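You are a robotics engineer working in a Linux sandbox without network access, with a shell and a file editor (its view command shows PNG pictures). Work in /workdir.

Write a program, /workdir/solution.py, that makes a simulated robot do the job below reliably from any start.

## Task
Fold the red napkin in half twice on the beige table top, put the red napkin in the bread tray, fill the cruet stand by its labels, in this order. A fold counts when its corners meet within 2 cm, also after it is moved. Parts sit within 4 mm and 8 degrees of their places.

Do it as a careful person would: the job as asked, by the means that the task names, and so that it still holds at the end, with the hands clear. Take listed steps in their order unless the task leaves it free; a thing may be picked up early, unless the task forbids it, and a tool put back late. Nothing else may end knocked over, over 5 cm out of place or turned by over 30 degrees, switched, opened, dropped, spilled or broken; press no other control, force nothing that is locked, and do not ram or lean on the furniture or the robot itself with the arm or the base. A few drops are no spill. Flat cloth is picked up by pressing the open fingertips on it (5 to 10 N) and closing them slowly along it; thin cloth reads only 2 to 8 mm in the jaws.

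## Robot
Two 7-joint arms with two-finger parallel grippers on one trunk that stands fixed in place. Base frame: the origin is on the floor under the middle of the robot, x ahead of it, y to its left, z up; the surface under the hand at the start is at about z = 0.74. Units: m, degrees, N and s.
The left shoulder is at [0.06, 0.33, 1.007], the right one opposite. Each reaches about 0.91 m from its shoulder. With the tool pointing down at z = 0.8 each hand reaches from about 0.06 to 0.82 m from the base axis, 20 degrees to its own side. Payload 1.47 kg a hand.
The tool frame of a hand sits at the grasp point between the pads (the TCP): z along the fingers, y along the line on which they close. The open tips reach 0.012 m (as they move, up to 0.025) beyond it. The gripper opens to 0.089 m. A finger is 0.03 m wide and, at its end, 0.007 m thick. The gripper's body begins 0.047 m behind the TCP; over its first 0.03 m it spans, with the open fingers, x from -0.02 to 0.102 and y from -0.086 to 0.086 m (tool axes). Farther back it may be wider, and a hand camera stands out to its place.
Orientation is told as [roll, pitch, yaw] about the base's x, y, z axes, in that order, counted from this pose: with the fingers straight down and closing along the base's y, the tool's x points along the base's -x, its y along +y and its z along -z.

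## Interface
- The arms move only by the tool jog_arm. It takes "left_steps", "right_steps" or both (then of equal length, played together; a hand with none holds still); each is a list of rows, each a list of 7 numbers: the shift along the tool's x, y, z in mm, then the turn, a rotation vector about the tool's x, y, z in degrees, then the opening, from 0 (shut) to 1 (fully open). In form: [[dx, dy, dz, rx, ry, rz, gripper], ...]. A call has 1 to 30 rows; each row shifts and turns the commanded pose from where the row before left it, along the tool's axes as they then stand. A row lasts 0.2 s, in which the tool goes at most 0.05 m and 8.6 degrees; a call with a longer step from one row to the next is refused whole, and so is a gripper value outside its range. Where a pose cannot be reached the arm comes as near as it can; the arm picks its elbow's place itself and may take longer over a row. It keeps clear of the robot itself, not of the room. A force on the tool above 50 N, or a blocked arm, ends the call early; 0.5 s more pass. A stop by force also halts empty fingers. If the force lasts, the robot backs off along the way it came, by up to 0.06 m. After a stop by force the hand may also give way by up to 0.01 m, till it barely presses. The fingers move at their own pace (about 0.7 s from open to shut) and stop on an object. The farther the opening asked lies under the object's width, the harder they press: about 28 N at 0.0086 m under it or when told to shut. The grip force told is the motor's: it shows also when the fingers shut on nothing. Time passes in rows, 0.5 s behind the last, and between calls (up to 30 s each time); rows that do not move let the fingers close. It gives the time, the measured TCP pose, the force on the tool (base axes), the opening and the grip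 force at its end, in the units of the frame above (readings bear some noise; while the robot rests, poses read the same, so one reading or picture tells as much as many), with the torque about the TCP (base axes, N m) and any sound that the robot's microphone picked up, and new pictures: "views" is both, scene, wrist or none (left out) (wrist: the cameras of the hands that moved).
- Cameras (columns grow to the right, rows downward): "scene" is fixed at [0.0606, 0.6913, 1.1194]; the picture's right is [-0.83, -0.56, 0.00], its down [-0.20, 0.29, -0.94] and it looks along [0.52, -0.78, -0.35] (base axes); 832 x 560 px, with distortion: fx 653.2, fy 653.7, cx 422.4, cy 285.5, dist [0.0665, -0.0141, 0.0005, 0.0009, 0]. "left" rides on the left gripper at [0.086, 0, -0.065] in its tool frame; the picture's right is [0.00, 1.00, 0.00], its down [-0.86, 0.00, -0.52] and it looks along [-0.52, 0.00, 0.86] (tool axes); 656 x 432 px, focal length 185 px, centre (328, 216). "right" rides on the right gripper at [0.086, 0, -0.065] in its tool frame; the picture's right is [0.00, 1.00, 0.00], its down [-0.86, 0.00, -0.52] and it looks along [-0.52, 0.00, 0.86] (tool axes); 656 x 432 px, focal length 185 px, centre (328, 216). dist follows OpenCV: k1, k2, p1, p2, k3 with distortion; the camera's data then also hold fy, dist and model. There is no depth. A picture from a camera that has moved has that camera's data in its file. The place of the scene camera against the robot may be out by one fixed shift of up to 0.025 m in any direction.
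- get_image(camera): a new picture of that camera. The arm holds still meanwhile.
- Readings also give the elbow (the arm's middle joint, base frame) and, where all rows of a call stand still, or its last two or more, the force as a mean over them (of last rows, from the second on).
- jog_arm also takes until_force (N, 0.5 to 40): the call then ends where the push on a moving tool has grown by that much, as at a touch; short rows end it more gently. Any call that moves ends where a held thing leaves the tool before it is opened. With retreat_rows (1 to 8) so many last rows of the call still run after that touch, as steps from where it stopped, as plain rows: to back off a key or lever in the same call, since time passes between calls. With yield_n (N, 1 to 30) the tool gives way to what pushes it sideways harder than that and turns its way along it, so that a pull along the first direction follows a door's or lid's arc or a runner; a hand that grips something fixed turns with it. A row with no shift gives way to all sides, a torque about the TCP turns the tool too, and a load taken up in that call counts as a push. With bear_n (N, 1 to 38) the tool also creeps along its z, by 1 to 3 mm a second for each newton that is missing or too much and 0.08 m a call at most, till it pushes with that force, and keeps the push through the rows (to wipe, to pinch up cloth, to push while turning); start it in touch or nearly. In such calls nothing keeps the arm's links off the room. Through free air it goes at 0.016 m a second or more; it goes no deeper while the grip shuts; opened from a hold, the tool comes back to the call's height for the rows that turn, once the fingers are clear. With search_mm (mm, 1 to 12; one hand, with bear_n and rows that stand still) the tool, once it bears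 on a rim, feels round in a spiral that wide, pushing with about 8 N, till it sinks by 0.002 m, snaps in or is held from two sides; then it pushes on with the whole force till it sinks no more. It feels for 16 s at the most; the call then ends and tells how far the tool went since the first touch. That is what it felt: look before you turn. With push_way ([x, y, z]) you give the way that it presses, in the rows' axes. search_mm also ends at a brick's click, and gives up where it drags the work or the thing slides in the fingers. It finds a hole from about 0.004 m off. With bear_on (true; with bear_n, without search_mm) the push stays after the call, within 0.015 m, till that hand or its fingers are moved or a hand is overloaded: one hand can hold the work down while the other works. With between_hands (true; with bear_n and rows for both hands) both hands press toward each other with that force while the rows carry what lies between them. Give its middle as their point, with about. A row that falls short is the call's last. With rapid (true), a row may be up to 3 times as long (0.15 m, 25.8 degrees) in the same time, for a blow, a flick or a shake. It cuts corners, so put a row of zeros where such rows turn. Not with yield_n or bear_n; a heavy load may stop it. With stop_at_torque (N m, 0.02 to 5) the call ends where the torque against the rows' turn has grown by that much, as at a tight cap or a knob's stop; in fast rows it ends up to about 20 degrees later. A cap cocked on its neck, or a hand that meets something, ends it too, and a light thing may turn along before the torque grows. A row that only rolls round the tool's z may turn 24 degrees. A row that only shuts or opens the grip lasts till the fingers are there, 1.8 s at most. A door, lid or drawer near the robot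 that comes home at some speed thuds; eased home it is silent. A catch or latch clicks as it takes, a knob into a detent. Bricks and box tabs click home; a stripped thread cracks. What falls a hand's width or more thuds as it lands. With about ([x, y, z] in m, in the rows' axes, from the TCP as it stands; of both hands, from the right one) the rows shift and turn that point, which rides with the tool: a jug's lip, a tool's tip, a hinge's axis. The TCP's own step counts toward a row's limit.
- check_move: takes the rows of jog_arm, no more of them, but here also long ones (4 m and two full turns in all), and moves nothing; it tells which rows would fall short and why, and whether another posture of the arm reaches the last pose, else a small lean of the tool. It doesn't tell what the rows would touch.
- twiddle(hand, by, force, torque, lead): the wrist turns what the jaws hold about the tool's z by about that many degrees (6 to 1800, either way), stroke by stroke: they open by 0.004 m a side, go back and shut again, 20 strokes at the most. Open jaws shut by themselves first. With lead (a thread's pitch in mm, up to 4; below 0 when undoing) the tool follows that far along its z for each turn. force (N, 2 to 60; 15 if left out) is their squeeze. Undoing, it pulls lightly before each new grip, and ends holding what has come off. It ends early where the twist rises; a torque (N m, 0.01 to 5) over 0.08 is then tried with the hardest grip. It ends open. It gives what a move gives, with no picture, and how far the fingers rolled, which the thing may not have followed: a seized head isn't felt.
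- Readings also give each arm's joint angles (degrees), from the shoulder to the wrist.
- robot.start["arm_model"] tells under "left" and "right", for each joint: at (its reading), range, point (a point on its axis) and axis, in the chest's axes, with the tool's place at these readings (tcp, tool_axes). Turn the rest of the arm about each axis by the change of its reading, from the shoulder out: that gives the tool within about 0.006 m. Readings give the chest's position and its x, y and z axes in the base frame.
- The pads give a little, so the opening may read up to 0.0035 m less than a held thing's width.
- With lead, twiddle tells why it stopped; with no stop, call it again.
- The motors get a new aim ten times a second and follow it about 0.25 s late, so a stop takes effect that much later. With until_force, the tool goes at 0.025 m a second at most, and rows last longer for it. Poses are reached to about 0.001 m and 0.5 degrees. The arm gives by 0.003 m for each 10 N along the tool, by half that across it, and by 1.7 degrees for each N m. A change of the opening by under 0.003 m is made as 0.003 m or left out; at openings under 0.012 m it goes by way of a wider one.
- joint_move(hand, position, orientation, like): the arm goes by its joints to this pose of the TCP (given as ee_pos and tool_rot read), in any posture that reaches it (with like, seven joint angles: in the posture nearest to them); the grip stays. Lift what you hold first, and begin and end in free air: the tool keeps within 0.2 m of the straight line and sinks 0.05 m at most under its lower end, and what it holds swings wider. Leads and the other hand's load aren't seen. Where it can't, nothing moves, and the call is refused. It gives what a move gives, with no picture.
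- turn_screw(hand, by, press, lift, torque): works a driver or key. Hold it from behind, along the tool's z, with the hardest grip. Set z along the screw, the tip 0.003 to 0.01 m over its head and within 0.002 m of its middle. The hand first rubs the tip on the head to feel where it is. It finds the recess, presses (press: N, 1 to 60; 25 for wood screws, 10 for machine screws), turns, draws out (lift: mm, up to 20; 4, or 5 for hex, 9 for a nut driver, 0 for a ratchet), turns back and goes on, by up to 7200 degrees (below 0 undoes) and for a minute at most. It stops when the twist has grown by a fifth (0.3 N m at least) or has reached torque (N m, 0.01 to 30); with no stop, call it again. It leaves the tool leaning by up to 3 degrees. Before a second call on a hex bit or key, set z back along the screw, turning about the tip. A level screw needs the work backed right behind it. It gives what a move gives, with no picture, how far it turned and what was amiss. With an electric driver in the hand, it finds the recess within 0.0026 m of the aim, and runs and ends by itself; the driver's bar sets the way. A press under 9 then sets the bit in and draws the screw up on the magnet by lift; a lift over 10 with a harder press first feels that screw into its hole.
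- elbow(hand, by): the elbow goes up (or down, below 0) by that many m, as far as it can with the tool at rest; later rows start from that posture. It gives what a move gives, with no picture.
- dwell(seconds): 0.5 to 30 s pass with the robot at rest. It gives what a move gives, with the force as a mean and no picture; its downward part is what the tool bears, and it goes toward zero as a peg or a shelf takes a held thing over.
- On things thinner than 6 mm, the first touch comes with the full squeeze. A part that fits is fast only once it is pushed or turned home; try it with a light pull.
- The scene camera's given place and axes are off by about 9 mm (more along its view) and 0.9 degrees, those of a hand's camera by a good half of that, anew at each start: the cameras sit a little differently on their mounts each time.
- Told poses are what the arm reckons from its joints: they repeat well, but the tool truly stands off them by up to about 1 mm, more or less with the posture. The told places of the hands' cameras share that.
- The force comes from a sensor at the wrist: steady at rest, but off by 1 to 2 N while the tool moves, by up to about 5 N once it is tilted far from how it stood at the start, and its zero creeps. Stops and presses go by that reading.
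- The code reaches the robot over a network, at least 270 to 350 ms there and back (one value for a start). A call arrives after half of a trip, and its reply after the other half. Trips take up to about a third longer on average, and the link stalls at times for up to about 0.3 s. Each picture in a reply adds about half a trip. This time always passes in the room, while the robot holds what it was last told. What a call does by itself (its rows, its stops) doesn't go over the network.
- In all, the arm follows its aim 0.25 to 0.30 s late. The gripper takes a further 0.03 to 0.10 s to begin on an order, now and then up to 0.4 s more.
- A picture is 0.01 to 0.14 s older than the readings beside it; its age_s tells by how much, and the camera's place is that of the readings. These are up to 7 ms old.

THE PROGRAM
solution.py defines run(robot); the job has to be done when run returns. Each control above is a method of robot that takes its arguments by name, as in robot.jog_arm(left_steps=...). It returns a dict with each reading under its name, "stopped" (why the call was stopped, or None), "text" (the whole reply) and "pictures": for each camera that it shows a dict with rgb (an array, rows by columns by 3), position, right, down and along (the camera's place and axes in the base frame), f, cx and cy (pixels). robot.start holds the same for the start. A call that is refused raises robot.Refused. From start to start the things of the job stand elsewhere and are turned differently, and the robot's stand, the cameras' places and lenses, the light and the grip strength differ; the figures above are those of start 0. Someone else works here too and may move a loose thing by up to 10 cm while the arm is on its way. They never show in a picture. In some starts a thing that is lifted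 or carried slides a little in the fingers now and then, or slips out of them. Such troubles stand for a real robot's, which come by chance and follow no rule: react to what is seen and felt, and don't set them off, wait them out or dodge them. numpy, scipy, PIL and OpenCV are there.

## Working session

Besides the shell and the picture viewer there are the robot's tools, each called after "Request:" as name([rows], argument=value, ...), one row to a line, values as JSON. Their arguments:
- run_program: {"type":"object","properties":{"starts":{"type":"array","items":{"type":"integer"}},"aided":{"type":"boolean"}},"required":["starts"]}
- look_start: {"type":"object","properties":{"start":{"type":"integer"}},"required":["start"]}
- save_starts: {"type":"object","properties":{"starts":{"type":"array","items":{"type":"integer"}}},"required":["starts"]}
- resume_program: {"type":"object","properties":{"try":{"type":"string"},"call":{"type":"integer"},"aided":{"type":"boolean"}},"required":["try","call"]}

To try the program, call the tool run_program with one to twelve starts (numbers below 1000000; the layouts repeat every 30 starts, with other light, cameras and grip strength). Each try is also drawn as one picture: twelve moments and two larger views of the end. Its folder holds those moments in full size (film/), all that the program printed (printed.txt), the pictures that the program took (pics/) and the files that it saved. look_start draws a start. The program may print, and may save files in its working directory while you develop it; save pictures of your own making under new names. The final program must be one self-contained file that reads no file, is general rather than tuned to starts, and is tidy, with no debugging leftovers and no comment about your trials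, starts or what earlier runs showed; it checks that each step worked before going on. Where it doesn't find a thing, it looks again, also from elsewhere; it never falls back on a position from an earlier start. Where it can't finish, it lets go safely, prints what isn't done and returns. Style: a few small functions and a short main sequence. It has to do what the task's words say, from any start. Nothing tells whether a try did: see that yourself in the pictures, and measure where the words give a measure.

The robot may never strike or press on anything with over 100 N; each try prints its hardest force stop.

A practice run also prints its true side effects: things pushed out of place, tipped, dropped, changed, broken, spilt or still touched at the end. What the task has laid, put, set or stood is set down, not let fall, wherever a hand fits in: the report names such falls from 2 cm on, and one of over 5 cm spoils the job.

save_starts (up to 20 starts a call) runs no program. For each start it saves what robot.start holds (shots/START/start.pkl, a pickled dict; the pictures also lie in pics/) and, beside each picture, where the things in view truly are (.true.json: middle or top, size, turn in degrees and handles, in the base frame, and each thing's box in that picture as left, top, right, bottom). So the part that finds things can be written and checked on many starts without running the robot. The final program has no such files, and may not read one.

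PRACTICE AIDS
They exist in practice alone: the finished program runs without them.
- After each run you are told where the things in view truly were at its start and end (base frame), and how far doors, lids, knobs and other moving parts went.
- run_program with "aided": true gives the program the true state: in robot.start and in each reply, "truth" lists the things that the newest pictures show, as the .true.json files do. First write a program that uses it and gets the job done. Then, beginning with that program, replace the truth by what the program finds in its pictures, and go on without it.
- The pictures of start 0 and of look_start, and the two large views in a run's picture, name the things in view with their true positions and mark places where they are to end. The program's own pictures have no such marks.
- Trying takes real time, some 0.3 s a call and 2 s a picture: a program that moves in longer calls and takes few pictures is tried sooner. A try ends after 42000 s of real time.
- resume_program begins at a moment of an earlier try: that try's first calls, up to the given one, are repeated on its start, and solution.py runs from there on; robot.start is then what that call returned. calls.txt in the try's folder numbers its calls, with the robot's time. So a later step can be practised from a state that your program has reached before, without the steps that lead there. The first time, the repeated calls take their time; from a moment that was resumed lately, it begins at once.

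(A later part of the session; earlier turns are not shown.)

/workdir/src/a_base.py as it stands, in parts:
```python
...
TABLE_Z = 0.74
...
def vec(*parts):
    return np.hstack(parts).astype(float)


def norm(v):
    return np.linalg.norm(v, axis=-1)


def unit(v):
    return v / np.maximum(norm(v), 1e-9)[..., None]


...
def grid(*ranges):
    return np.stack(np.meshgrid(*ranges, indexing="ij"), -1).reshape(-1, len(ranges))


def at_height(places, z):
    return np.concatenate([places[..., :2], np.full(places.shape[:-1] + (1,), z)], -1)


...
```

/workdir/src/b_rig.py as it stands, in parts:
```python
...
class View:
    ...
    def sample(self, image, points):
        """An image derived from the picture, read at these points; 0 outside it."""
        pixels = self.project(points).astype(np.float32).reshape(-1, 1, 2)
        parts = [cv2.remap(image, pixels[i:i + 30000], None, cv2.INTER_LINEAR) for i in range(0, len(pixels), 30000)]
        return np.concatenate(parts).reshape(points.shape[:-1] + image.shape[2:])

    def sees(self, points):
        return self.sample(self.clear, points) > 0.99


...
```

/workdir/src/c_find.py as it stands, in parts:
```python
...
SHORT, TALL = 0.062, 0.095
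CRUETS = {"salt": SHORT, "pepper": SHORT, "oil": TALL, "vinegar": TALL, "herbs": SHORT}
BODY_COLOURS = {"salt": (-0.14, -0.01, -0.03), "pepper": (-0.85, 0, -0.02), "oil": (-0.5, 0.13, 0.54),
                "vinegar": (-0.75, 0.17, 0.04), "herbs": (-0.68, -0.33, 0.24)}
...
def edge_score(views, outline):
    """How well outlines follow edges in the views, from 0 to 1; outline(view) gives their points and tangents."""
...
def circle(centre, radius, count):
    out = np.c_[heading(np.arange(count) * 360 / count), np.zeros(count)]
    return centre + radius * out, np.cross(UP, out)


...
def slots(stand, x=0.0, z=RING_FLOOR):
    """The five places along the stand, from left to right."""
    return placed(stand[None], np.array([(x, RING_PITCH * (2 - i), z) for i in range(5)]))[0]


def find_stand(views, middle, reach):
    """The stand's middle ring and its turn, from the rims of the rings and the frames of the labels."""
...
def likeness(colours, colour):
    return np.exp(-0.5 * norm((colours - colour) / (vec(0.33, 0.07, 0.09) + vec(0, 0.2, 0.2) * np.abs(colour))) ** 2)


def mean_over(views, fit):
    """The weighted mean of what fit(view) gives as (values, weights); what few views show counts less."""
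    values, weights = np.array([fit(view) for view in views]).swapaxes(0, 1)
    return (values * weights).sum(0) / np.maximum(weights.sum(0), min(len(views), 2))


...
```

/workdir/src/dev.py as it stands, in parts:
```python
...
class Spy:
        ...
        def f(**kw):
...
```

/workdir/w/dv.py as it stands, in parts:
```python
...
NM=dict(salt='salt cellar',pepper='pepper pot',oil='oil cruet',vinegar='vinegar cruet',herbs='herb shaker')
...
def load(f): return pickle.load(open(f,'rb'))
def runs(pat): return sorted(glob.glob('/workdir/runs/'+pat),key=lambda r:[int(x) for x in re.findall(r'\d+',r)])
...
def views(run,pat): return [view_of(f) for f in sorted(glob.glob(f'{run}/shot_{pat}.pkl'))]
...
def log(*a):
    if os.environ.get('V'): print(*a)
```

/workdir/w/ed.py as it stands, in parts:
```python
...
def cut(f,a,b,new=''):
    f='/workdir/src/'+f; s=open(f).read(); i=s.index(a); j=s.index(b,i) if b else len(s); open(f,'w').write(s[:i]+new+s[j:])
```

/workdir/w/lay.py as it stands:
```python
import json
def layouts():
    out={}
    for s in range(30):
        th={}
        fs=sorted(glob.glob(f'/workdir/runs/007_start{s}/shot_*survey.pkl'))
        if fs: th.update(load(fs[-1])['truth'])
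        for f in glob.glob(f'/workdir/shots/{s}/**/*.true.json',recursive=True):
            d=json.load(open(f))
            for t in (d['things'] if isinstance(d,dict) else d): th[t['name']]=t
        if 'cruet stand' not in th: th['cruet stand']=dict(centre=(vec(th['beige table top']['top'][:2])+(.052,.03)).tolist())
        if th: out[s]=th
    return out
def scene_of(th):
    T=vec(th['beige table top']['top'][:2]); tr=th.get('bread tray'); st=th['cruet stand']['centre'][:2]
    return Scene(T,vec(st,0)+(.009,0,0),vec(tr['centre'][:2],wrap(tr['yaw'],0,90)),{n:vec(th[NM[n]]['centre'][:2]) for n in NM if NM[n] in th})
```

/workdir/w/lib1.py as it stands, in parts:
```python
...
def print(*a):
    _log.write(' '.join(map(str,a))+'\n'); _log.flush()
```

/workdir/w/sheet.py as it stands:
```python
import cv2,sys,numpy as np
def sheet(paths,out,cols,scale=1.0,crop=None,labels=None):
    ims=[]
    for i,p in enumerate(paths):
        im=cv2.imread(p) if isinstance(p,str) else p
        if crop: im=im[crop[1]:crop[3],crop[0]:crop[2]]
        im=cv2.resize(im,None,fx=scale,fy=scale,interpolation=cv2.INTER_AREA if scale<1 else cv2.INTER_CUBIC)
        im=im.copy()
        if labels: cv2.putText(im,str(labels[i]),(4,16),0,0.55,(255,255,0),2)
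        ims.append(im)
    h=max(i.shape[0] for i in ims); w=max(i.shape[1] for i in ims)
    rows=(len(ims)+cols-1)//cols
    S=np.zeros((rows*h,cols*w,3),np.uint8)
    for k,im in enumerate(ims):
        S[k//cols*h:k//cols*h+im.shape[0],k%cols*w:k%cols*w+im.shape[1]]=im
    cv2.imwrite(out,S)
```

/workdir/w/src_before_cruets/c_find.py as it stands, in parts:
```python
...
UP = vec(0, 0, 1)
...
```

```bash
cd /workdir; cat w/x2.py; cat w/v10.py w/v11.py w/v12.py; cat w/dv.py; cat w/ed.py
```

```text
ROUNDS = 9
def direct(rig,sc,n,hem,k):
    a=heading(wrap(bearing(hem)+90,0,180)); Ah,Ac,Bh,Bc=[n.corner(s*a+t*hem) for s in (1,-1) for t in (1,-1)]
    f=-a; hh,ch=HANDS if hem[1]>0 else HANDS[::-1]
    uA,uB=unit(Ac-Ah),unit(Bc-Bh); fA,fB=[left_of(u)*np.sign(left_of(u)@f) for u in (uA,uB)]; wA=norm(Ac-Ah)
    log('DIRECT',hh,Ah,Ac,Bh,Bc,f)
    def sp(h,ang,near): return wrap(ang,near,180)
    def pair(h,du,dv,dv2,htype,lean):
        sign=rig.arms[h].sign
        s0=sp(h,bearing(fA),0) if htype else sp(h,bearing(uA),90*sign)
        turn=wrap(bearing(uB)-bearing(uA))
        return (in_reach(rig.arms[h],vec(Ah+du*uA+dv*fA,PINCH_Z,s0,lean*uA)), vec(Bh+du*uB-dv2*fB,PINCH_Z+.008,s0+turn,lean*uB))
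    if k==1: P={hh:pair(hh,.014,.024,.038,0,4),ch:pair(ch,wA-.014,.024,.038,0,-4)}
    if k==2: P={hh:pair(hh,.024,-.003,0,1,0),ch:pair(ch,wA-.012,.024,.036,0,-12)}
    if k==3: P={'left':pair('left',wA/2,-.003,-.003,1,0)}; rig.rest('right')
    if not pinch(rig,{h:p[0] for h,p in P.items()},2,-fA if k==1 else vec(0,0)): return None
    def arc(h):
        s,e=rig.pose(h),P[h][1].copy(); s[3:]=P[h][0][3:]; R=norm(e[:2]-s[:2])/2; out=[]
        for t in (30,60,90,120,150,168):
            p=s+(1-np.cos(np.radians(t)))/2*(e-s); p[2]=PINCH_Z+.012+.75*R*np.sin(np.radians(t)); out.append(dict(to=in_reach(rig.arms[h],p),rows=2))
        return out+[dict(to=in_reach(rig.arms[h],e),rows=3)]
    rig.move({h:arc(h) for h in P},step=.03); peek(rig,'laid','scene',*P)
    rig.move({h:dict(opening=.04,rows=3) for h in P}); rig.move({h:dict(by=(0,0,.05),rows=3) for h in P}); peek(rig,'free','scene',*P)
    if k==1: smooth(rig,{h:in_reach(rig.arms[h],p[1]-vec(.03*fB,.004,0,0,0)) for h,p in P.items()},fB,.085)
    if k==2:
        rig.move({ch:dict(by=vec(.12*uB,.1))}); smooth(rig,{hh:in_reach(rig.arms[hh],P[hh][1]+vec(.035*uB-.02*fB,-.004,0,0,0))},-uB,.06)
    if k==3:
        p=P['left'][1]-vec(.022*fB,.004,0,0,0); rig.move({'left':[dict(to=p+(0,0,.04,0,0,0),opening=.035),dict(to=p,rows=3)]})
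        rig.move({'left':[dict(rows=5),dict(opening=.08,by=(0,0,-.007),rows=8)]},bear_n=7); rig.move({'left':dict(by=(0,0,.07))})
        rig.travel('right',vec(sc.table+SPREAD_AT-(0,.1),1.03,-90,0,0)) if not rig.move({'left':dict(to=vec(sc.table+SPREAD_AT+(0,.1),1.03))}) else 0
    peek(rig,'stroked','scene',*P)
    return fB
def cloth(rig,sc,ends):
    k=(0,1,2,3,1,1)[START//30%6]; log('VAR',k)
    for _ in range(2):
        hem=fold(rig,sc,ends,1,FOLD_LINE); n=look(rig,sc,'F1')
        if hem is not None: break
        ends=spread(rig,sc)
    if n.area>.62: return
    op=direct(rig,sc,n,hem,k) if k else second_fold(rig,sc,n,hem); n=look(rig,sc,'F2')
def run(robot):
    rig=devrig(robot); spy=rig.robot
    try:
        T=dev_start(rig); sc=true_scene(T)
        cloth(rig,sc,spread(rig,sc))
    except Exception: log(traceback.format_exc())
exec(open('w/dv.py').read())
if not os.path.exists('/tmp/low.pkl'):
    D=[]
    for run in runs('029*')+runs('007*'):
        cnt={}
        for f in sorted(glob.glob(run+'/shot_*-low.pkl')):
            n=f.split('_')[-1][:-8]; h=f.split('_')[-2]; cnt[n,h]=cnt.get((n,h),0)+1
            if cnt[n,h]>2: continue
            v=view_of(f); t=v.truth[NM[n]]; c=vec(t['centre'][:2],t['foot_top_z'][0])
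            if t['tilt']<3 and norm(c[:2]-v.tcp[:2])<.02: D.append((f,n,c))
    pickle.dump(D,open('/tmp/low.pkl','wb'))
D=[(view_of(f),n,c) for f,n,c in load('/tmp/low.pkl')]
for v,n,c in D: v.warm=cv2.GaussianBlur(v.tones[...,0]-v.tones[...,2],(0,0),.7); v.sm=cv2.GaussianBlur(v.tones,(0,0),.7)
ring,tan=circle(0,1,20)
def feats(v,n,feet,dz,r,m):
    c=feet[:,None]+(CRUETS[n]-dz)*UP
    ch=np.tanh((v.sample(v.warm,c+(r+m)*ring)-v.sample(v.warm,c+(r-m)*ring))/.12).mean(1)
    e0=edge_score([v],lambda _:(c+r*ring,tan)); e1=edge_score([v],lambda _:(c+(r+.003)*ring,tan))
    return np.array([ch,e0,e1])
if __name__=='__main__':
  for H,ps in ((SHORT,[(.004,.0135),(.006,.0135),(.008,.0135),(.006,.014)]),(TALL,[(.004,.0085),(.004,.009),(.003,.008)])):
    for dz,r in ps:
      for w in ((1,0,0),(0,1,-1),(1,1,-1),(1,1,-.5)):
        E=[];F=[]
        for v,n,c in D:
            if CRUETS[n]!=H: continue
            sc=lambda P: vec(w)@feats(v,n,at_height(P,c[2]),dz,r,.0015)
            p,s=search(sc,c[:2]+.001,(.01,.01),vec(.002,.002)); e=(p-c[:2])*1000; E.append([e@unit(v.tool[:2,0]),e@v.tool[:2,1],s])
            F.append(sc(c[:2]+.04*v.tool[:2,1]+grid(*[np.arange(-.01,.011,.002)]*2)).max())
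        E=np.array(E); print(H,dz,r,w,len(E),'mean',E.mean(0).round(2),'sd',E.std(0).round(2),'max',np.abs(E[:,:2]).max(0).round(1),'low s',np.sort(E[:,2])[:3].round(2),'false',np.percentile(F,[50,80,95]).round(2))
__name__='x'; exec(open('w/q3.py').read())
ring,tan=circle(0,1,10)
def features(V,name,feet):
    H=CRUETS[name]; r=.0135 if H==SHORT else .0085; c=feet[:,None]+(H-.0045)*UP; out=[]
    for v in V:
        pin,pout=c+(r-.003)*ring,c+(r+.003)*ring; seen=v.sees(np.concatenate([pin,pout],1)).all(1)
        wi,wo=v.sample(v.warmth,pin),v.sample(v.warmth,pout); ci=v.sample(v.colours,c+.5*r*ring)
        tow=unit(v.position-feet-.04*UP)*(1,1,0); pb=(feet+.014*unit(tow))[:,None]+np.outer(vec(.32,.46,.6)*H,UP); cb=v.sample(v.colours,pb)
        ob=np.clip(4*norm(tow)-.5,0,1); sb=v.sees(pb).all(1)
        side=np.cross(UP,unit(tow)); ps=(feet[:,None,None]+np.outer((-1,1),(1,1,1))[:,None]*.0155*side[:,None,None]+np.outer(vec(.25,.4,.55)*H,UP)).reshape(len(feet),6,3)
        near=np.clip((.33/norm(v.position-feet))**2,0,1)
        out.append([np.tanh((wo-wi)/.12).mean(1),np.clip((-.02-ci[...,1]-ci[...,2])/.12,0,1).mean(1),edge_score([v],lambda _:(c+r*ring,tan)),likeness(cb,BODY_COLOURS[name]).mean(1),edge_score([v],lambda _:(ps,UP+0*ps)),seen,sb*ob,near])
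    return np.array(out,np.float32)
D=[]
for run in runs('029*')+runs('007*'):
    S=surveys(run); S=sorted(set([S[0],S[len(S)//2],S[-1]]))
    for tag in S:
        V=views(run,'*_'+tag)[:6]; T=V[0].T; tr=V[-1].truth; st=find_stand(V,vec(T+(.05,.03),0),(.03,.03,8))[0]
        feet = at_height(T + grid(np.arange(-0.36, 0.21, 0.004), np.arange(-0.345, 0.35, 0.004)), TABLE_Z)
        feet = np.concatenate([feet[norm(feet[:, None] - slots(st)).min(1) > 0.032], slots(st)])
        for n in CRUETS:
            pre=body_score(V,n,feet)*mean_over(V,lambda v:(np.clip(-(v.sample(v.colours,feet+(CRUETS[n]-.004)*UP)[:,1:].sum(1))/.12,.05,1),v.sees(feet+CRUETS[n]*UP)))
            d=norm(feet[:,:2]-tr[NM[n]]['centre'][:2]); keep=np.unique(np.r_[np.argsort(-pre)[:1500],np.flatnonzero(d<.007),len(feet)-1-np.arange(5)])
            do=np.min([norm(feet[keep,:2]-tr[NM[m]]['centre'][:2]) for m in NM if m!=n],0)
            D.append((run[-7:]+tag,n,feet[keep]-vec(T,0),d[keep],do,features(V,n,feet[keep]),(pre>pre[d<.007].max(initial=0)).sum()))
pickle.dump(D,open('/tmp/feat.pkl','wb')); print(len(D),sorted(x[-1] for x in D)[-10:])
exec(open('w/dv.py').read())
from scipy.optimize import minimize
D=load('/tmp/feat.pkl')
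def agg(F,usenear):
    seen,sb,near=F[:,5],F[:,6],(F[:,7] if usenear else 1+0*F[:,7])
    m=lambda x,w,k=2:(x*w).sum(0)/np.maximum(w.sum(0),k*(.5 if usenear else 1))
    return np.stack([m(F[:,0],seen*near),m(F[:,1],seen*near),m(F[:,2],seen*near),m(F[:,3],sb*near),m(F[:,4],sb*near)],1)
def fit(X,cols,names):
    items=[(x[:,cols],d[3],d[4],list(CRUETS).index(d[1])) for x,d in zip(X,D) if d[1] in names and (d[3]<.007).any()]
    def parts(w):
        P=np.array([(x[d<.007]@w[:len(cols)]).max() for x,d,do,k in items]); N=np.array([(x[(d>.025)&(do>.025)]@w[:len(cols)]).max() for x,d,do,k in items]); return P,N
    def loss(w):
        P,N=parts(w); return np.logaddexp(0,8*(1-P)/.3+1).mean()+np.logaddexp(0,8*(N-1)/.3+1).mean()
    w=minimize(loss,np.ones(len(cols))*2/len(cols),method='Nelder-Mead',options=dict(maxfev=500)).x; P,N=parts(w)
    print(names,cols,w.round(2),'pos',np.sort(P)[:4].round(2),np.median(P).round(2),'neg',np.sort(N)[-4:].round(2),np.median(N).round(2))
for un in (0,1):
    X=[agg(d[5],un) for d in D]; print('near',un)
    for names in (['salt'],['pepper'],['herbs'],['oil','vinegar'],list(CRUETS)):
        for cols in ([0,1,2,3,4],[0,1,2,3]): fit(X,cols,names)
import sys,glob,pickle,re,time;sys.path.insert(0,'/workdir/w')
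import os
SRC=[f for f in sorted(glob.glob('/workdir/src/[a-h]_*.py'))]
exec(''.join(open(f).read() for f in SRC))
from sheet import sheet
np.set_printoptions(precision=3,suppress=True,linewidth=200)
NM=dict(salt='salt cellar',pepper='pepper pot',oil='oil cruet',vinegar='vinegar cruet',herbs='herb shaker')
C0=np.array([.086,0,-.065]); _a=np.radians(31.1); A0=np.array([[0,1,0],[-np.cos(_a),0,-np.sin(_a)],[-np.sin(_a),0,np.cos(_a)]]).T
def load(f): return pickle.load(open(f,'rb'))
def runs(pat): return sorted(glob.glob('/workdir/runs/'+pat),key=lambda r:[int(x) for x in re.findall(r'\d+',r)])
def frame(pic):
    v=View(pic); tool=v.axes@A0.T; return v.position-tool@C0,tool
def shift_of(run,h):
    f=f'{run}/mount_{h}.npy'
    if not os.path.exists(f):
        pics=[d['pic'] for d in map(load,sorted(glob.glob(f'{run}/shot_*_{h}_*.pkl'))[:12]) if d['last'][h+'_grip_width']>.088][:6]
        np.save(f,calibrate(pics,*frame(pics[-1])))
    return np.load(f)
def view_of(f):
    d=load(f); h=f.split('/')[-1].split('_')[2]; tcp,tool=frame(d['pic']); w=d['last'][h+'_grip_width']
    v=View(d['pic'],d['shift'] if d.get('shift') is not None and np.size(d['shift'])==6 and np.any(d['shift']) else shift_of(os.path.dirname(f),h)).hide_fingers(tcp,tool,w); v.truth=d['truth']; v.T=vec(v.truth['beige table top']['top'][:2]); 'survey' in f and v.balance(v.T); v.last=d['last']; v.hand=h; v.tcp=tcp; v.tool=tool; v.name=f.split('start')[-1].replace('/shot','')[:-4]; return v
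def views(run,pat): return [view_of(f) for f in sorted(glob.glob(f'{run}/shot_{pat}.pkl'))]
def plane(v,o,u,w,nu,nw):
    """image with rows along w, cols along u"""
    P=o+np.arange(nw)[:,None,None]*vec(w)+np.arange(nu)[None,:,None]*vec(u); return v.sample(v.rgb,P)[...,::-1].clip(0,255).astype(np.uint8).copy()
def log(*a):
    if os.environ.get('V'): print(*a)
def sub(f,a,b,n=1):
    f='/workdir/src/'+f; s=open(f).read(); assert a in s,(f,a); open(f,'w').write(s.replace(a,b,n))
def cut(f,a,b,new=''):
    f='/workdir/src/'+f; s=open(f).read(); i=s.index(a); j=s.index(b,i) if b else len(s); open(f,'w').write(s[:i]+new+s[j:])
```

```bash
cd /workdir; cat > w/e1.py <<'EOF'
exec(open('w/ed.py').read())
cut('c_find.py','def mean_over',None,'''def cap_outline(feet, height, wider=0.0):
    """Points and tangents round the caps of cruets that stand with their feet at these points."""
    points, tangents = circle((height - 0.0045) * UP, (0.0135 if height == SHORT else 0.0085) + wider, 12)
    return feet[:, None] + points, tangents


def cap_contrast(view, feet, height, margin):
    """How much cooler in colour than its surroundings the place of each cap is, from -1 to 1."""
    inner, outer = (view.sample(view.warmth, cap_outline(feet, height, wider)[0]) for wider in (-margin, margin))
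    return np.tanh((outer - inner) / 0.12).mean(1)


def cap_fit(view, feet, height):
    """How well a cap seen from close by fits at each place."""
    rim, beside = (edge_score([view], lambda _: cap_outline(feet, height, wider)) for wider in (0, 0.003))
    return cap_contrast(view, feet, height, 0.0015) + rim - 0.5 * beside


def cruet_signs(views, feet, name):
    """How well the cap, the sides and the colour of a cruet show at each place; near views count most."""
    values, weights, height = [], [], CRUETS[name]
    for view in views:
        towards = unit(view.position - feet - 0.04 * UP) * (1, 1, 0)
        levels, across = np.outer(vec(0.28, 0.43, 0.58) * height, UP), 0.0155 * np.cross(UP, unit(towards))
        front = (feet + 0.014 * unit(towards))[:, None] + levels
        sides = np.concatenate([(feet + side * across)[:, None] + levels for side in (-1, 1)], 1)
        values.append([cap_contrast(view, feet, height, 0.003), edge_score([view], lambda _: (sides, UP)),
                       likeness(view.sample(view.colours, front), BODY_COLOURS[name]).mean(1)])
        slant = view.sees(front).all(1) * np.clip(4 * norm(towards) - 0.5, 0, 1)
        weights.append(np.minimum(0.33 / norm(view.position - feet), 1) ** 2
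                       * [view.sees(cap_outline(feet, height, 0.003)[0]).all(1), slant, slant])
    return (np.array(values) * weights).sum(0) / np.maximum(np.sum(weights, 0), 1)


def find_cruets(views, table, stand):
    """The feet of the cruets that stand upright on the table or in the stand."""
    feet = at_height(table + grid(np.arange(-0.37, 0.22, 0.004), np.arange(-0.35, 0.355, 0.004)), TABLE_Z)
    feet = np.concatenate([feet[norm(feet[:, None] - slots(stand)).min(1) > 0.032], slots(stand)])
    scores, found = {}, {}
    for name in CRUETS:
        cap, sides, colour = cruet_signs(views, feet, name)
        scores[name] = (1.3 * cap + 0.55 * sides + 0.4 * colour) * np.minimum(colour + 0.6, 1)
    while scores:
        name = max(scores, key=lambda name: scores[name].max())
        score = scores.pop(name)
        log('  cruet', name, feet[score.argmax()], round(score.max(), 2))
        if score.max() > 0.6:
            found[name] = feet[score.argmax()]
            scores = {other: score * (norm(feet - found[name]) > 0.028) for other, score in scores.items()}
    return found
''')
EOF
python3 w/e1.py; cat w/q3.py | head -8
cat > w/v13.py <<'EOF'
exec(open('w/dv.py').read())
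def surveys(run): return sorted(set(f.split('_')[-1][:-4] for f in glob.glob(run+'/shot_*_survey*.pkl')),key=lambda s:int(s[6:] or 0))
D=[]
for run in runs('029*')+runs('007*'):
    S=surveys(run); S=sorted(set([S[0],S[len(S)//2],S[-1]]))
    for tag in S:
        V=views(run,'*_'+tag)[:6]; T=V[0].T; tr=V[-1].truth; st=find_stand(V,vec(T+(.05,.03),0),(.03,.03,8))[0]
        feet = at_height(T + grid(np.arange(-0.37, 0.22, 0.004), np.arange(-0.35, 0.355, 0.004)), TABLE_Z)
        feet = np.concatenate([feet[norm(feet[:, None] - slots(st)).min(1) > 0.032], slots(st)])
        t=time.time(); F=np.array([cruet_signs(V,feet,n) for n in CRUETS],np.float32)
        D.append((run[-7:]+tag,feet,F,np.array([tr[NM[n]]['centre'][:2]+[tr[NM[n]]['tilt']] for n in CRUETS])))
pickle.dump(D,open('/tmp/feat2.pkl','wb')); print(len(D),time.time()-t)
EOF
time python3 w/v13.py
```

```text
# crops of a cruet in the views of one survey: run:name[:index]
exec(open('w/dv.py').read())
import sys
def surveys(run):
    tags=[]
    for f in sorted(glob.glob(run+'/shot_*survey*.pkl')):
        t=f.split('_')[-1][:-4]
        if t not in tags: tags.append(t)
46 4.713510751724243
real	4m38.823s
user	4m33.348s
sys	0m4.684s
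```

```bash
cd /workdir; cat > w/v14.py <<'EOF'
exec(open('w/dv.py').read())
D=load('/tmp/feat2.pkl'); N=list(CRUETS)
def ev(fn,show=False):
    pos=[];neg=[];bad=[]
    for tag,feet,F,tr in D:
        scores={n:fn(n,*F[i]) for i,n in enumerate(N)}
        dall=norm(feet[:,None,:2]-tr[:,:2]).min(1)
        for n in N: neg.append((scores[n][dall>.025].max(),n,tag))
        while scores:
            n=max(scores,key=lambda n:scores[n].max()); s=scores.pop(n); p=feet[s.argmax()]; e=norm(p[:2]-tr[N.index(n),:2])
            if tr[N.index(n),2]<10:
                if e>.009: bad.append((tag,n,round(float(e),3),round(float(s.max()),2),N[norm(tr[:,:2]-p[:2]).argmin()],round(float(norm(tr[:,:2]-p[:2]).min()),3)))
                else: pos.append((s.max(),n,tag))
            scores={o:x*(norm(feet-p)>.028) for o,x in scores.items()}
    print('bad',bad)
    for n in N:
        print('  ',n,'pos',np.sort([x[0] for x in pos if x[1]==n])[[0,1,2,3,20]].round(2),'neg',np.sort([x[0] for x in neg if x[1]==n])[[-1,-2,-3,-4,20]].round(2))
ev(lambda n,c,s,b:(1.3*c+.55*s+.4*b)*np.minimum(b+.6,1))
ev(lambda n,c,s,b:(1.3*c+.55*s+.5*b)*np.minimum(b*1.5+.5,1))
ev(lambda n,c,s,b:(1.3*c+.55*s+.5*b))
ev(lambda n,c,s,b:(1.3*c+.55*s)*(.5+b*.8))
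EOF
time python3 w/v14.py
```

```text
bad []
   salt pos [1.15 1.17 1.18 1.19 1.39] neg [1.26 1.25 1.12 1.05 0.88]
   pepper pos [1.02 1.06 1.16 1.16 1.51] neg [0.97 0.96 0.94 0.9  0.56]
   oil pos [1.18 1.22 1.24 1.25 1.56] neg [0.68 0.64 0.63 0.63 0.53]
   vinegar pos [1.31 1.33 1.33 1.37 1.63] neg [0.81 0.78 0.71 0.71 0.6 ]
   herbs pos [0.92 0.97 0.99 1.05 1.39] neg [0.57 0.56 0.56 0.52 0.42]
bad []
   salt pos [1.22 1.25 1.25 1.27 1.48] neg [1.34 1.34 1.21 1.13 0.97]
   pepper pos [1.06 1.11 1.22 1.22 1.59] neg [1.02 1.01 0.99 0.96 0.6 ]
   oil pos [1.27 1.27 1.3  1.31 1.62] neg [0.73 0.7  0.69 0.68 0.55]
   vinegar pos [1.4  1.41 1.42 1.45 1.68] neg [0.86 0.83 0.8  0.78 0.65]
   herbs pos [0.96 1.02 1.05 1.11 1.44] neg [0.63 0.56 0.54 0.53 0.41]
bad []
   salt pos [1.22 1.25 1.25 1.27 1.48] neg [1.34 1.34 1.21 1.13 0.97]
   pepper pos [1.06 1.22 1.22 1.26 1.59] neg [1.04 1.03 1.02 0.99 0.71]
   oil pos [1.27 1.27 1.3  1.31 1.62] neg [0.88 0.84 0.81 0.8  0.69]
   vinegar pos [1.4  1.41 1.42 1.45 1.68] neg [0.88 0.88 0.87 0.86 0.73]
   herbs pos [0.96 1.02 1.05 1.11 1.44] neg [0.95 0.93 0.86 0.86 0.67]
bad []
   salt pos [0.93 0.97 0.97 1.   1.2 ] neg [1.07 1.07 0.93 0.84 0.64]
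   pepper pos [0.71 0.8  0.83 0.9  1.35] neg [0.7  0.69 0.67 0.65 0.4 ]
   oil pos [0.86 0.93 0.93 0.93 1.28] neg [0.44 0.44 0.44 0.44 0.38]
   vinegar pos [1.14 1.15 1.17 1.19 1.36] neg [0.54 0.52 0.5  0.49 0.41]
   herbs pos [0.64 0.68 0.75 0.78 1.1 ] neg [0.48 0.47 0.43 0.43 0.33]
real	0m4.056s
user	0m3.585s
sys	0m0.611s
```

```bash
cd /workdir; cat > w/v15.py <<'EOF'
exec(open('w/dv.py').read())
D=load('/tmp/feat2.pkl'); N=list(CRUETS)
fn=lambda n,c,s,b:(1.3*c+.55*s+.4*b)*np.minimum(b+.6,1)
for i in (0,1):
  L=[]
  for tag,feet,F,tr in D:
    s=fn(0,*F[i]); dall=norm(feet[:,None,:2]-tr[:,:2]).min(1); T=feet[0,:2]+(.37,.35)
    k=np.where(dall>.025,s,-9).argmax(); j=np.where(norm(feet[:,:2]-tr[i,:2])<.008,s,-9).argmax()
    L.append((round(float(s[k]),2),tag,(feet[k,:2]-T).round(3),F[i][:,k],'pos',round(float(s[j]),2),F[i][:,j],(tr[i,:2]-T).round(2)))
  for l in sorted(L,key=lambda l:-l[0])[:7]: print(*l)
  print()
  for l in sorted(L,key=lambda l:l[5])[:5]: print(*l)
  print()
EOF
python3 w/v15.py
```

```text
1.26 tart612survey7 [-0.066 -0.154] [0.411 0.749 0.791] pos 1.52 [0.733 0.465 0.777] [-0.03 -0.04]
1.25 tart612survey55 [-0.066 -0.15 ] [0.407 0.722 0.819] pos 1.41 [0.694 0.47  0.63 ] [-0.02 -0.24]
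1.12 start27survey [-0.078 -0.218] [0.402 0.466 0.861] pos 1.6 [0.787 0.51  0.732] [-0.04  0.03]
1.05 start12survey [-0.062 -0.146] [0.344 0.506 0.817] pos 1.41 [0.663 0.404 0.821] [-0.03 -0.04]
0.97 tart605survey5 [-0.058 -0.198] [0.356 0.571 0.48 ] pos 1.18 [0.58  0.256 0.718] [-0.06 -0.31]
0.95 tart605survey40 [-0.058 -0.198] [0.351 0.524 0.507] pos 1.22 [0.596 0.275 0.738] [-0.06 -0.31]
0.95 tart619survey22 [ 0.014 -0.286] [0.374 0.265 0.806] pos 1.33 [0.616 0.441 0.713] [-0.03 -0.3 ]

0.89 tart600survey128 [-0.09  -0.182] [0.283 0.329 0.86 ] pos 1.15 [0.509 0.376 0.709] [0.06 0.12]
0.87 tart609survey5 [-0.09  -0.246] [0.316 0.286 0.753] pos 1.17 [0.523 0.329 0.783] [ 0.02 -0.16]
0.97 tart605survey5 [-0.058 -0.198] [0.356 0.571 0.48 ] pos 1.18 [0.58  0.256 0.718] [-0.06 -0.31]
0.76 start25survey [-0.106 -0.294] [0.205 0.268 0.868] pos 1.19 [0.542 0.268 0.845] [ 0.02 -0.13]
0.95 tart605survey40 [-0.058 -0.198] [0.351 0.524 0.507] pos 1.22 [0.596 0.275 0.738] [-0.06 -0.31]

0.97 tart605survey5 [-0.058 -0.198] [0.356 0.571 0.491] pos 1.45 [0.697 0.556 0.591] [-0.02 -0.21]
0.96 tart612survey7 [-0.07  -0.154] [0.384 0.413 0.574] pos 1.72 [0.81  0.641 0.784] [-0.03  0.07]
0.94 tart605survey40 [-0.058 -0.198] [0.351 0.524 0.491] pos 1.46 [0.693 0.585 0.605] [-0.02 -0.21]
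0.9 tart612survey55 [-0.07  -0.158] [0.352 0.386 0.582] pos 1.38 [0.585 0.522 0.842] [0.06 0.3 ]
0.79 tart605survey148 [-0.062 -0.11 ] [0.295 0.42  0.438] pos 1.23 [0.708 0.442 0.343] [0.06 0.08]
0.77 tart612survey141 [-0.07  -0.162] [0.319 0.349 0.403] pos 1.06 [0.674 0.463 0.256] [0.07 0.08]
0.74 tart614survey41 [-0.062 -0.27 ] [0.269 0.352 0.495] pos 1.66 [0.803 0.609 0.708] [-0.   -0.22]

0.58 tart609survey177 [-0.09  -0.214] [0.325 0.269 0.262] pos 1.02 [0.509 0.342 0.424] [0.06 0.08]
0.77 tart612survey141 [-0.07  -0.162] [0.319 0.349 0.403] pos 1.06 [0.674 0.463 0.256] [0.07 0.08]
0.53 tart613survey210 [ 0.218 -0.202] [0.175 0.345 0.355] pos 1.16 [0.549 0.394 0.582] [0.05 0.08]
0.64 tart617survey164 [ 0.026 -0.014] [0.431 0.329 0.188] pos 1.16 [0.635 0.38  0.381] [0.06 0.08]
0.79 tart605survey148 [-0.062 -0.11 ] [0.295 0.42  0.438] pos 1.23 [0.708 0.442 0.343] [0.06 0.08]
```

```bash
cd /workdir; grep -n -m3 -B12 -A12 'STOP' runs/029_start609/log.txt | cut -c1-220 | head -70; cat w/n6.py; cat w/s2.py
```

```text
8-SCENE [ 0.72   0.029 -0.5  ] 0.55 [ 0.439 -0.201  1.65 ] 0.52 [0, 1, 2, 3, 4]
9-  cmp salt:9 pepper:MISSING oil:MISSING vinegar:2 herbs:2 []
10-  cruet herbs [0.619 0.196 0.74 ] 0.37
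11-  cruet pepper [ 0.739 -0.276  0.74 ] 0.29
12-  cruet salt [ 0.683 -0.168  0.74 ] 0.28
13-  cruet oil [ 0.639 -0.26   0.74 ] 0.23
14-  cruet vinegar [ 0.539 -0.032  0.74 ] 0.23
15-SCENE [ 0.72   0.029 -0.35 ] 0.53 [ 0.441 -0.189  1.05 ] 0.5 [0, 1, 2, 3, 4]
16-  cmp salt:4 pepper:4 oil:MISSING vinegar:MISSING herbs:5 []
17-MOVE herbs left 0 0.015 spins -14 -9 [0.726 0.23  0.74 ] t 37.6
18-  low 0.79 err [-1.1 -0.4] tilt 0 z [0.74, 0.802]
19-  way [0.02 0.02 0.02 0.02 0.02 0.02 0.02 0.02 0.02 0.02 0.02 0.02 0.02 0.02]
20:  #31 t70.0 STOP stopped in row 7 (left hand): the force on the tool changed by as much as was asked; the c
21-  down dz -0.0003 0.0315
22-#34 t73.4 wall227 herbs-done left [ 0.725  0.23   0.929 -8.4   -0.212 -0.07 ] q [ 9. 46. -1. 57.  1. 78. -0.] F [0.0, -0.1, -0.4] w 0.0888
23-#34 t73.4 wall227 herbs-done right [  0.141  -0.283   1.302 -60.     -0.137   0.037] q [ 29. -45.   0.  90.   0. 135.  89.] F [0.2, -0.1, -0.2] w 0.0888
24-  NAP herbs-done [[0.401, 0.16, 0.753], [0.453, 0.075, 0.741], [0.574, -0.003, 0.743], [0.442, 0.101, 0.789]] top 0.814 mm [ 56  80 100 144 174 238]
25-  END True err [-2.3  0.8] tilt 0 z [0.74, 0.802]
26-ROOM t 73.4
27-  cruet herbs [0.727 0.232 0.74 ] 0.38
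28-  cruet vinegar [ 0.539 -0.032  0.74 ] 0.29
29-  cruet salt [ 0.683 -0.168  0.74 ] 0.28
30-  cruet oil [ 0.639 -0.26   0.74 ] 0.19
31-  cruet pepper [ 0.739 -0.276  0.74 ] 0.19
32-SCENE [ 0.72   0.029 -0.5  ] 0.55 [ 0.434 -0.198  3.15 ] 0.5 [0, 1, 2, 3, 4]
33-  cmp salt:4 pepper:MISSING oil:MISSING vinegar:2 herbs:3 []
34-  cruet herbs [0.727 0.236 0.74 ] 0.43
35-  cruet salt [ 0.683 -0.168  0.74 ] 0.27
36-  cruet pepper [ 0.739 -0.276  0.74 ] 0.26
37-  cruet oil [ 0.639 -0.26   0.74 ] 0.25
38-  cruet vinegar [ 0.539 -0.032  0.74 ] 0.23
39-SCENE [ 0.72   0.029 -0.5  ] 0.53 [ 0.441 -0.189  1.2  ] 0.5 [0, 1, 2, 3, 4]
40-  cmp salt:4 pepper:4 oil:4 vinegar:MISSING herbs:7 []
41-MOVE salt left 28 0.012 spins -39 -32 None t 99.6
42-  stand [0.721 0.031 0.4  ] 0.68 err [-0.1  1.1] tilt 0 z [0.74, 0.765]
43-  low 0.71 err [-2.8  0.5] tilt 0 z [0.74, 0.802]
44-  way [0.02 0.02 0.02 0.02 0.02 0.02 0.03 0.03 0.05 0.05 0.05 0.05 0.05 0.05]
45:  #63 t135.2 STOP stopped in row 13 (left hand): the force on the tool changed by as much as was asked; the 
46-  down dz 0.0013 0.0315
47-#66 t138.8 wall443 salt-done left [  0.717   0.133   0.929 -32.     23.745 -14.838] q [  4.  28.  13.  97.   5.  29. -21.] F [-0.6, -0.9, -0.5] w 0.0888
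48-#66 t138.8 wall443 salt-done right [  0.141  -0.283   1.302 -59.9    -0.05    0.087] q [ 29. -45.   0.  90.   0. 135.  89.] F [0.2, 0.0, -0.5] w 0.0888
49-  NAP salt-done [[0.401, 0.16, 0.753], [0.453, 0.075, 0.741], [0.574, -0.003, 0.743], [0.442, 0.101, 0.789]] top 0.814 mm [ 56  80 100 144 174 238]
50-  END True err [-1.8  0.2] tilt 0 z [0.745, 0.807]
51-MOVE pepper right 40 0.008 spins -85 92 None t 138.8
52-  stand [ 0.722  0.028 -0.8  ] 0.71 err [ 1.  -2.1] tilt 0 z [0.74, 0.765]
53-  low 0.89 err [-0.3 -0.5] tilt 0 z [0.74, 0.802]
54-  way [0.02 0.02 0.02 0.02 0.02 0.02 0.02 0.05 0.05 0.05 0.05 0.05 0.05 0.05]
55:  #76 t163.0 STOP stopped in row 30 (right hand): the arm was blocked; the commanded pose is now the measure
56-  PUT BACK
57-  #77 t164.5 STOP stopped in row 3 (right hand): the arm was blocked; the commanded pose is now the measured
58-  #78 t165.8 STOP stopped in row 2 (right hand): the arm was blocked; the commanded pose is now the measured
59-  #82 t189.2 STOP stopped in row 4 (right hand): the force on the tool changed by as much as was asked; the 
60-  down dz 0.0026 0.0315
61-#85 t192.6 wall630 pepper-done left [ 0.28   0.421  1.1   20.    -0.094 -0.034] q [-21. -46.  -1. 132.  -0.  94.  -2.] F [0.3, 0.0, 0.5] w 0.0888
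62-#85 t192.6 wall630 pepper-done right [  0.742  -0.239   0.928 -73.342   5.827 -33.886] q [ 23.  55. -10.  46. -26.  84.  94.] F [0.4, -0.2, -1.3] w 0.0888
63-  NAP pepper-done [[0.401, 0.16, 0.753], [0.453, 0.075, 0.741], [0.574, -0.003, 0.743], [0.442, 0.101, 0.789]] top 0.814 mm [ 56  80 100 144 174 238]
64-  END False err [-15.4 315.7] tilt 0 z [0.74, 0.802]
65-  cruet herbs [0.727 0.232 0.74 ] 0.42
66-  cruet vinegar [ 0.539 -0.032  0.74 ] 0.29
67-  cruet pepper [ 0.735 -0.24   0.74 ] 0.27
# dry run of startup routes, parking and filling
exec(open('w/dv.py').read()); exec(open('w/lay.py').read())
import sys
L=layouts()
def mk(th):
    sc=Scene.__new__(Scene); sc.table=vec(th['beige table top']['top'][:2]); tr=th['bread tray']
    sc.stand=vec(th['cruet stand']['centre'][:2],0)+(.009,0,0); sc.tray=vec(tr['centre'][:2],wrap(tr['yaw'],0,90)); sc.rings=dict(zip(CRUETS,range(5)))
    sc.cruets={n:vec(th[NM[n]]['centre'][:2],TABLE_Z) for n in NM}
    c,s,t=cv2.minAreaRect(np.float32(th['red napkin']['corners'])[:,:2].copy()); sc.cloth=[box(vec(c,TABLE_Z),vec(s,.12)/2,t*UP)]; return sc
class R: pass
def survey(rig): return rig.sc
def move_cruet(rig,sc,plan,spot=None):
    tg=sc.slot(plan.name) if spot is None else spot
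    way=low_way(rig.arms[plan.hand],sc,plan,sc.cruets[plan.name],tg,(plan.pick_spin,plan.place_spin)); lift=way[:,2]-TABLE_Z-GRIP_HEIGHT-.008
    rig.out.append(f"{plan.name[:3]}{plan.hand[0].upper()}{plan.tilt}:{1000*plan.merit:.0f}h{100*lift.max():.0f}"+('' if spot is None else '>%d,%d'%tuple(100*(spot[:2]-sc.table)))); sc.cruets[plan.name]=tg; return True
if __name__=='__main__':
  for s in (eval(sys.argv[1]) if len(sys.argv)>1 else L):
    th=L[s]; st=load(f'shots/{s}/start.pkl'); rig=R(); rig.arms={h:Arm(st,h) for h in HANDS}; rig.sc=mk(th); rig.out=[]; t0=time.time()
    make_room(rig,rig.sc); rig.out.append('|'+str([n for n,f in rig.sc.cruets.items() if not out_of_the_way(rig.sc,n,f)]).strip('[]')); rig.sc.cloth=[]
    try: fill_stand(rig)
    except Failed as e: rig.out.append(str(e))
    print(s,rig.sc.table,' '.join(rig.out),round(time.time()-t0))
import sys,re,glob
N=int(sys.argv[2]) if len(sys.argv)>2 else 1500
for run in sorted(glob.glob('/workdir/runs/'+sys.argv[1]),key=lambda r:[int(x) for x in re.findall(r'\d+',r)]):
    out=[];cr=[]
    for l in open(run+'/log.txt'):
        p=l.split(); e=re.search(r'err \[(.*?)\]',l); e='('+','.join('%.0f'%float(x) for x in e.group(1).split())+')' if e else ''
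        if l.startswith('TABLE'): out.append('T'+l.split(']')[1].split()[0])
        elif l.startswith('  cruet'): cr.append(p[1][0]+p[-1][1:])
        elif l.startswith('SCENE'): out.append('\n  S['+' '.join(cr)+']'+l.split(']')[1].split()[0]); cr=[]
        elif l.startswith('  cmp'): out.append(' '.join(x for x in p[1:] if 'MISS' in x or (':' in x and int(x.split(':')[1])>7) or "'" in x))
        elif l.startswith('MOVE'): out.append(f'|{p[1][:3]}{p[2][0].upper()}{p[3]}'+('' if 'None' in l else 'p'))
        elif l.startswith('  stand'): out.append('st'+l.split(']')[1].split()[0][1:]+e)
        elif l.startswith('  low'): out.append('lo'+p[1][1:]+e)
        elif l.startswith('  down'): out.append('dz%.0f'%(1000*float(p[2])))
        elif l.startswith('  SEARCH'): out.append('SEARCH%.0f'%(1000*float(p[2])))
        elif l.startswith('  END'): out.append('' if p[1]=='True' else 'FAIL')
        elif 'STOP' in l and 'as much as was asked' not in l: out.append('STOP:'+l.split('STOP')[1][10:60].strip())
        elif l.startswith(('SHORT','REFUSED','Failed','solution.Failed','  PUT','FILLED','ROOM','cpu','FALL','UPR')) or 'Error' in l or 'Failed:' in l: out.append(l.strip()[:60])
    print(run.split('/')[-1],' '.join(x for x in out if x)[:N])
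```

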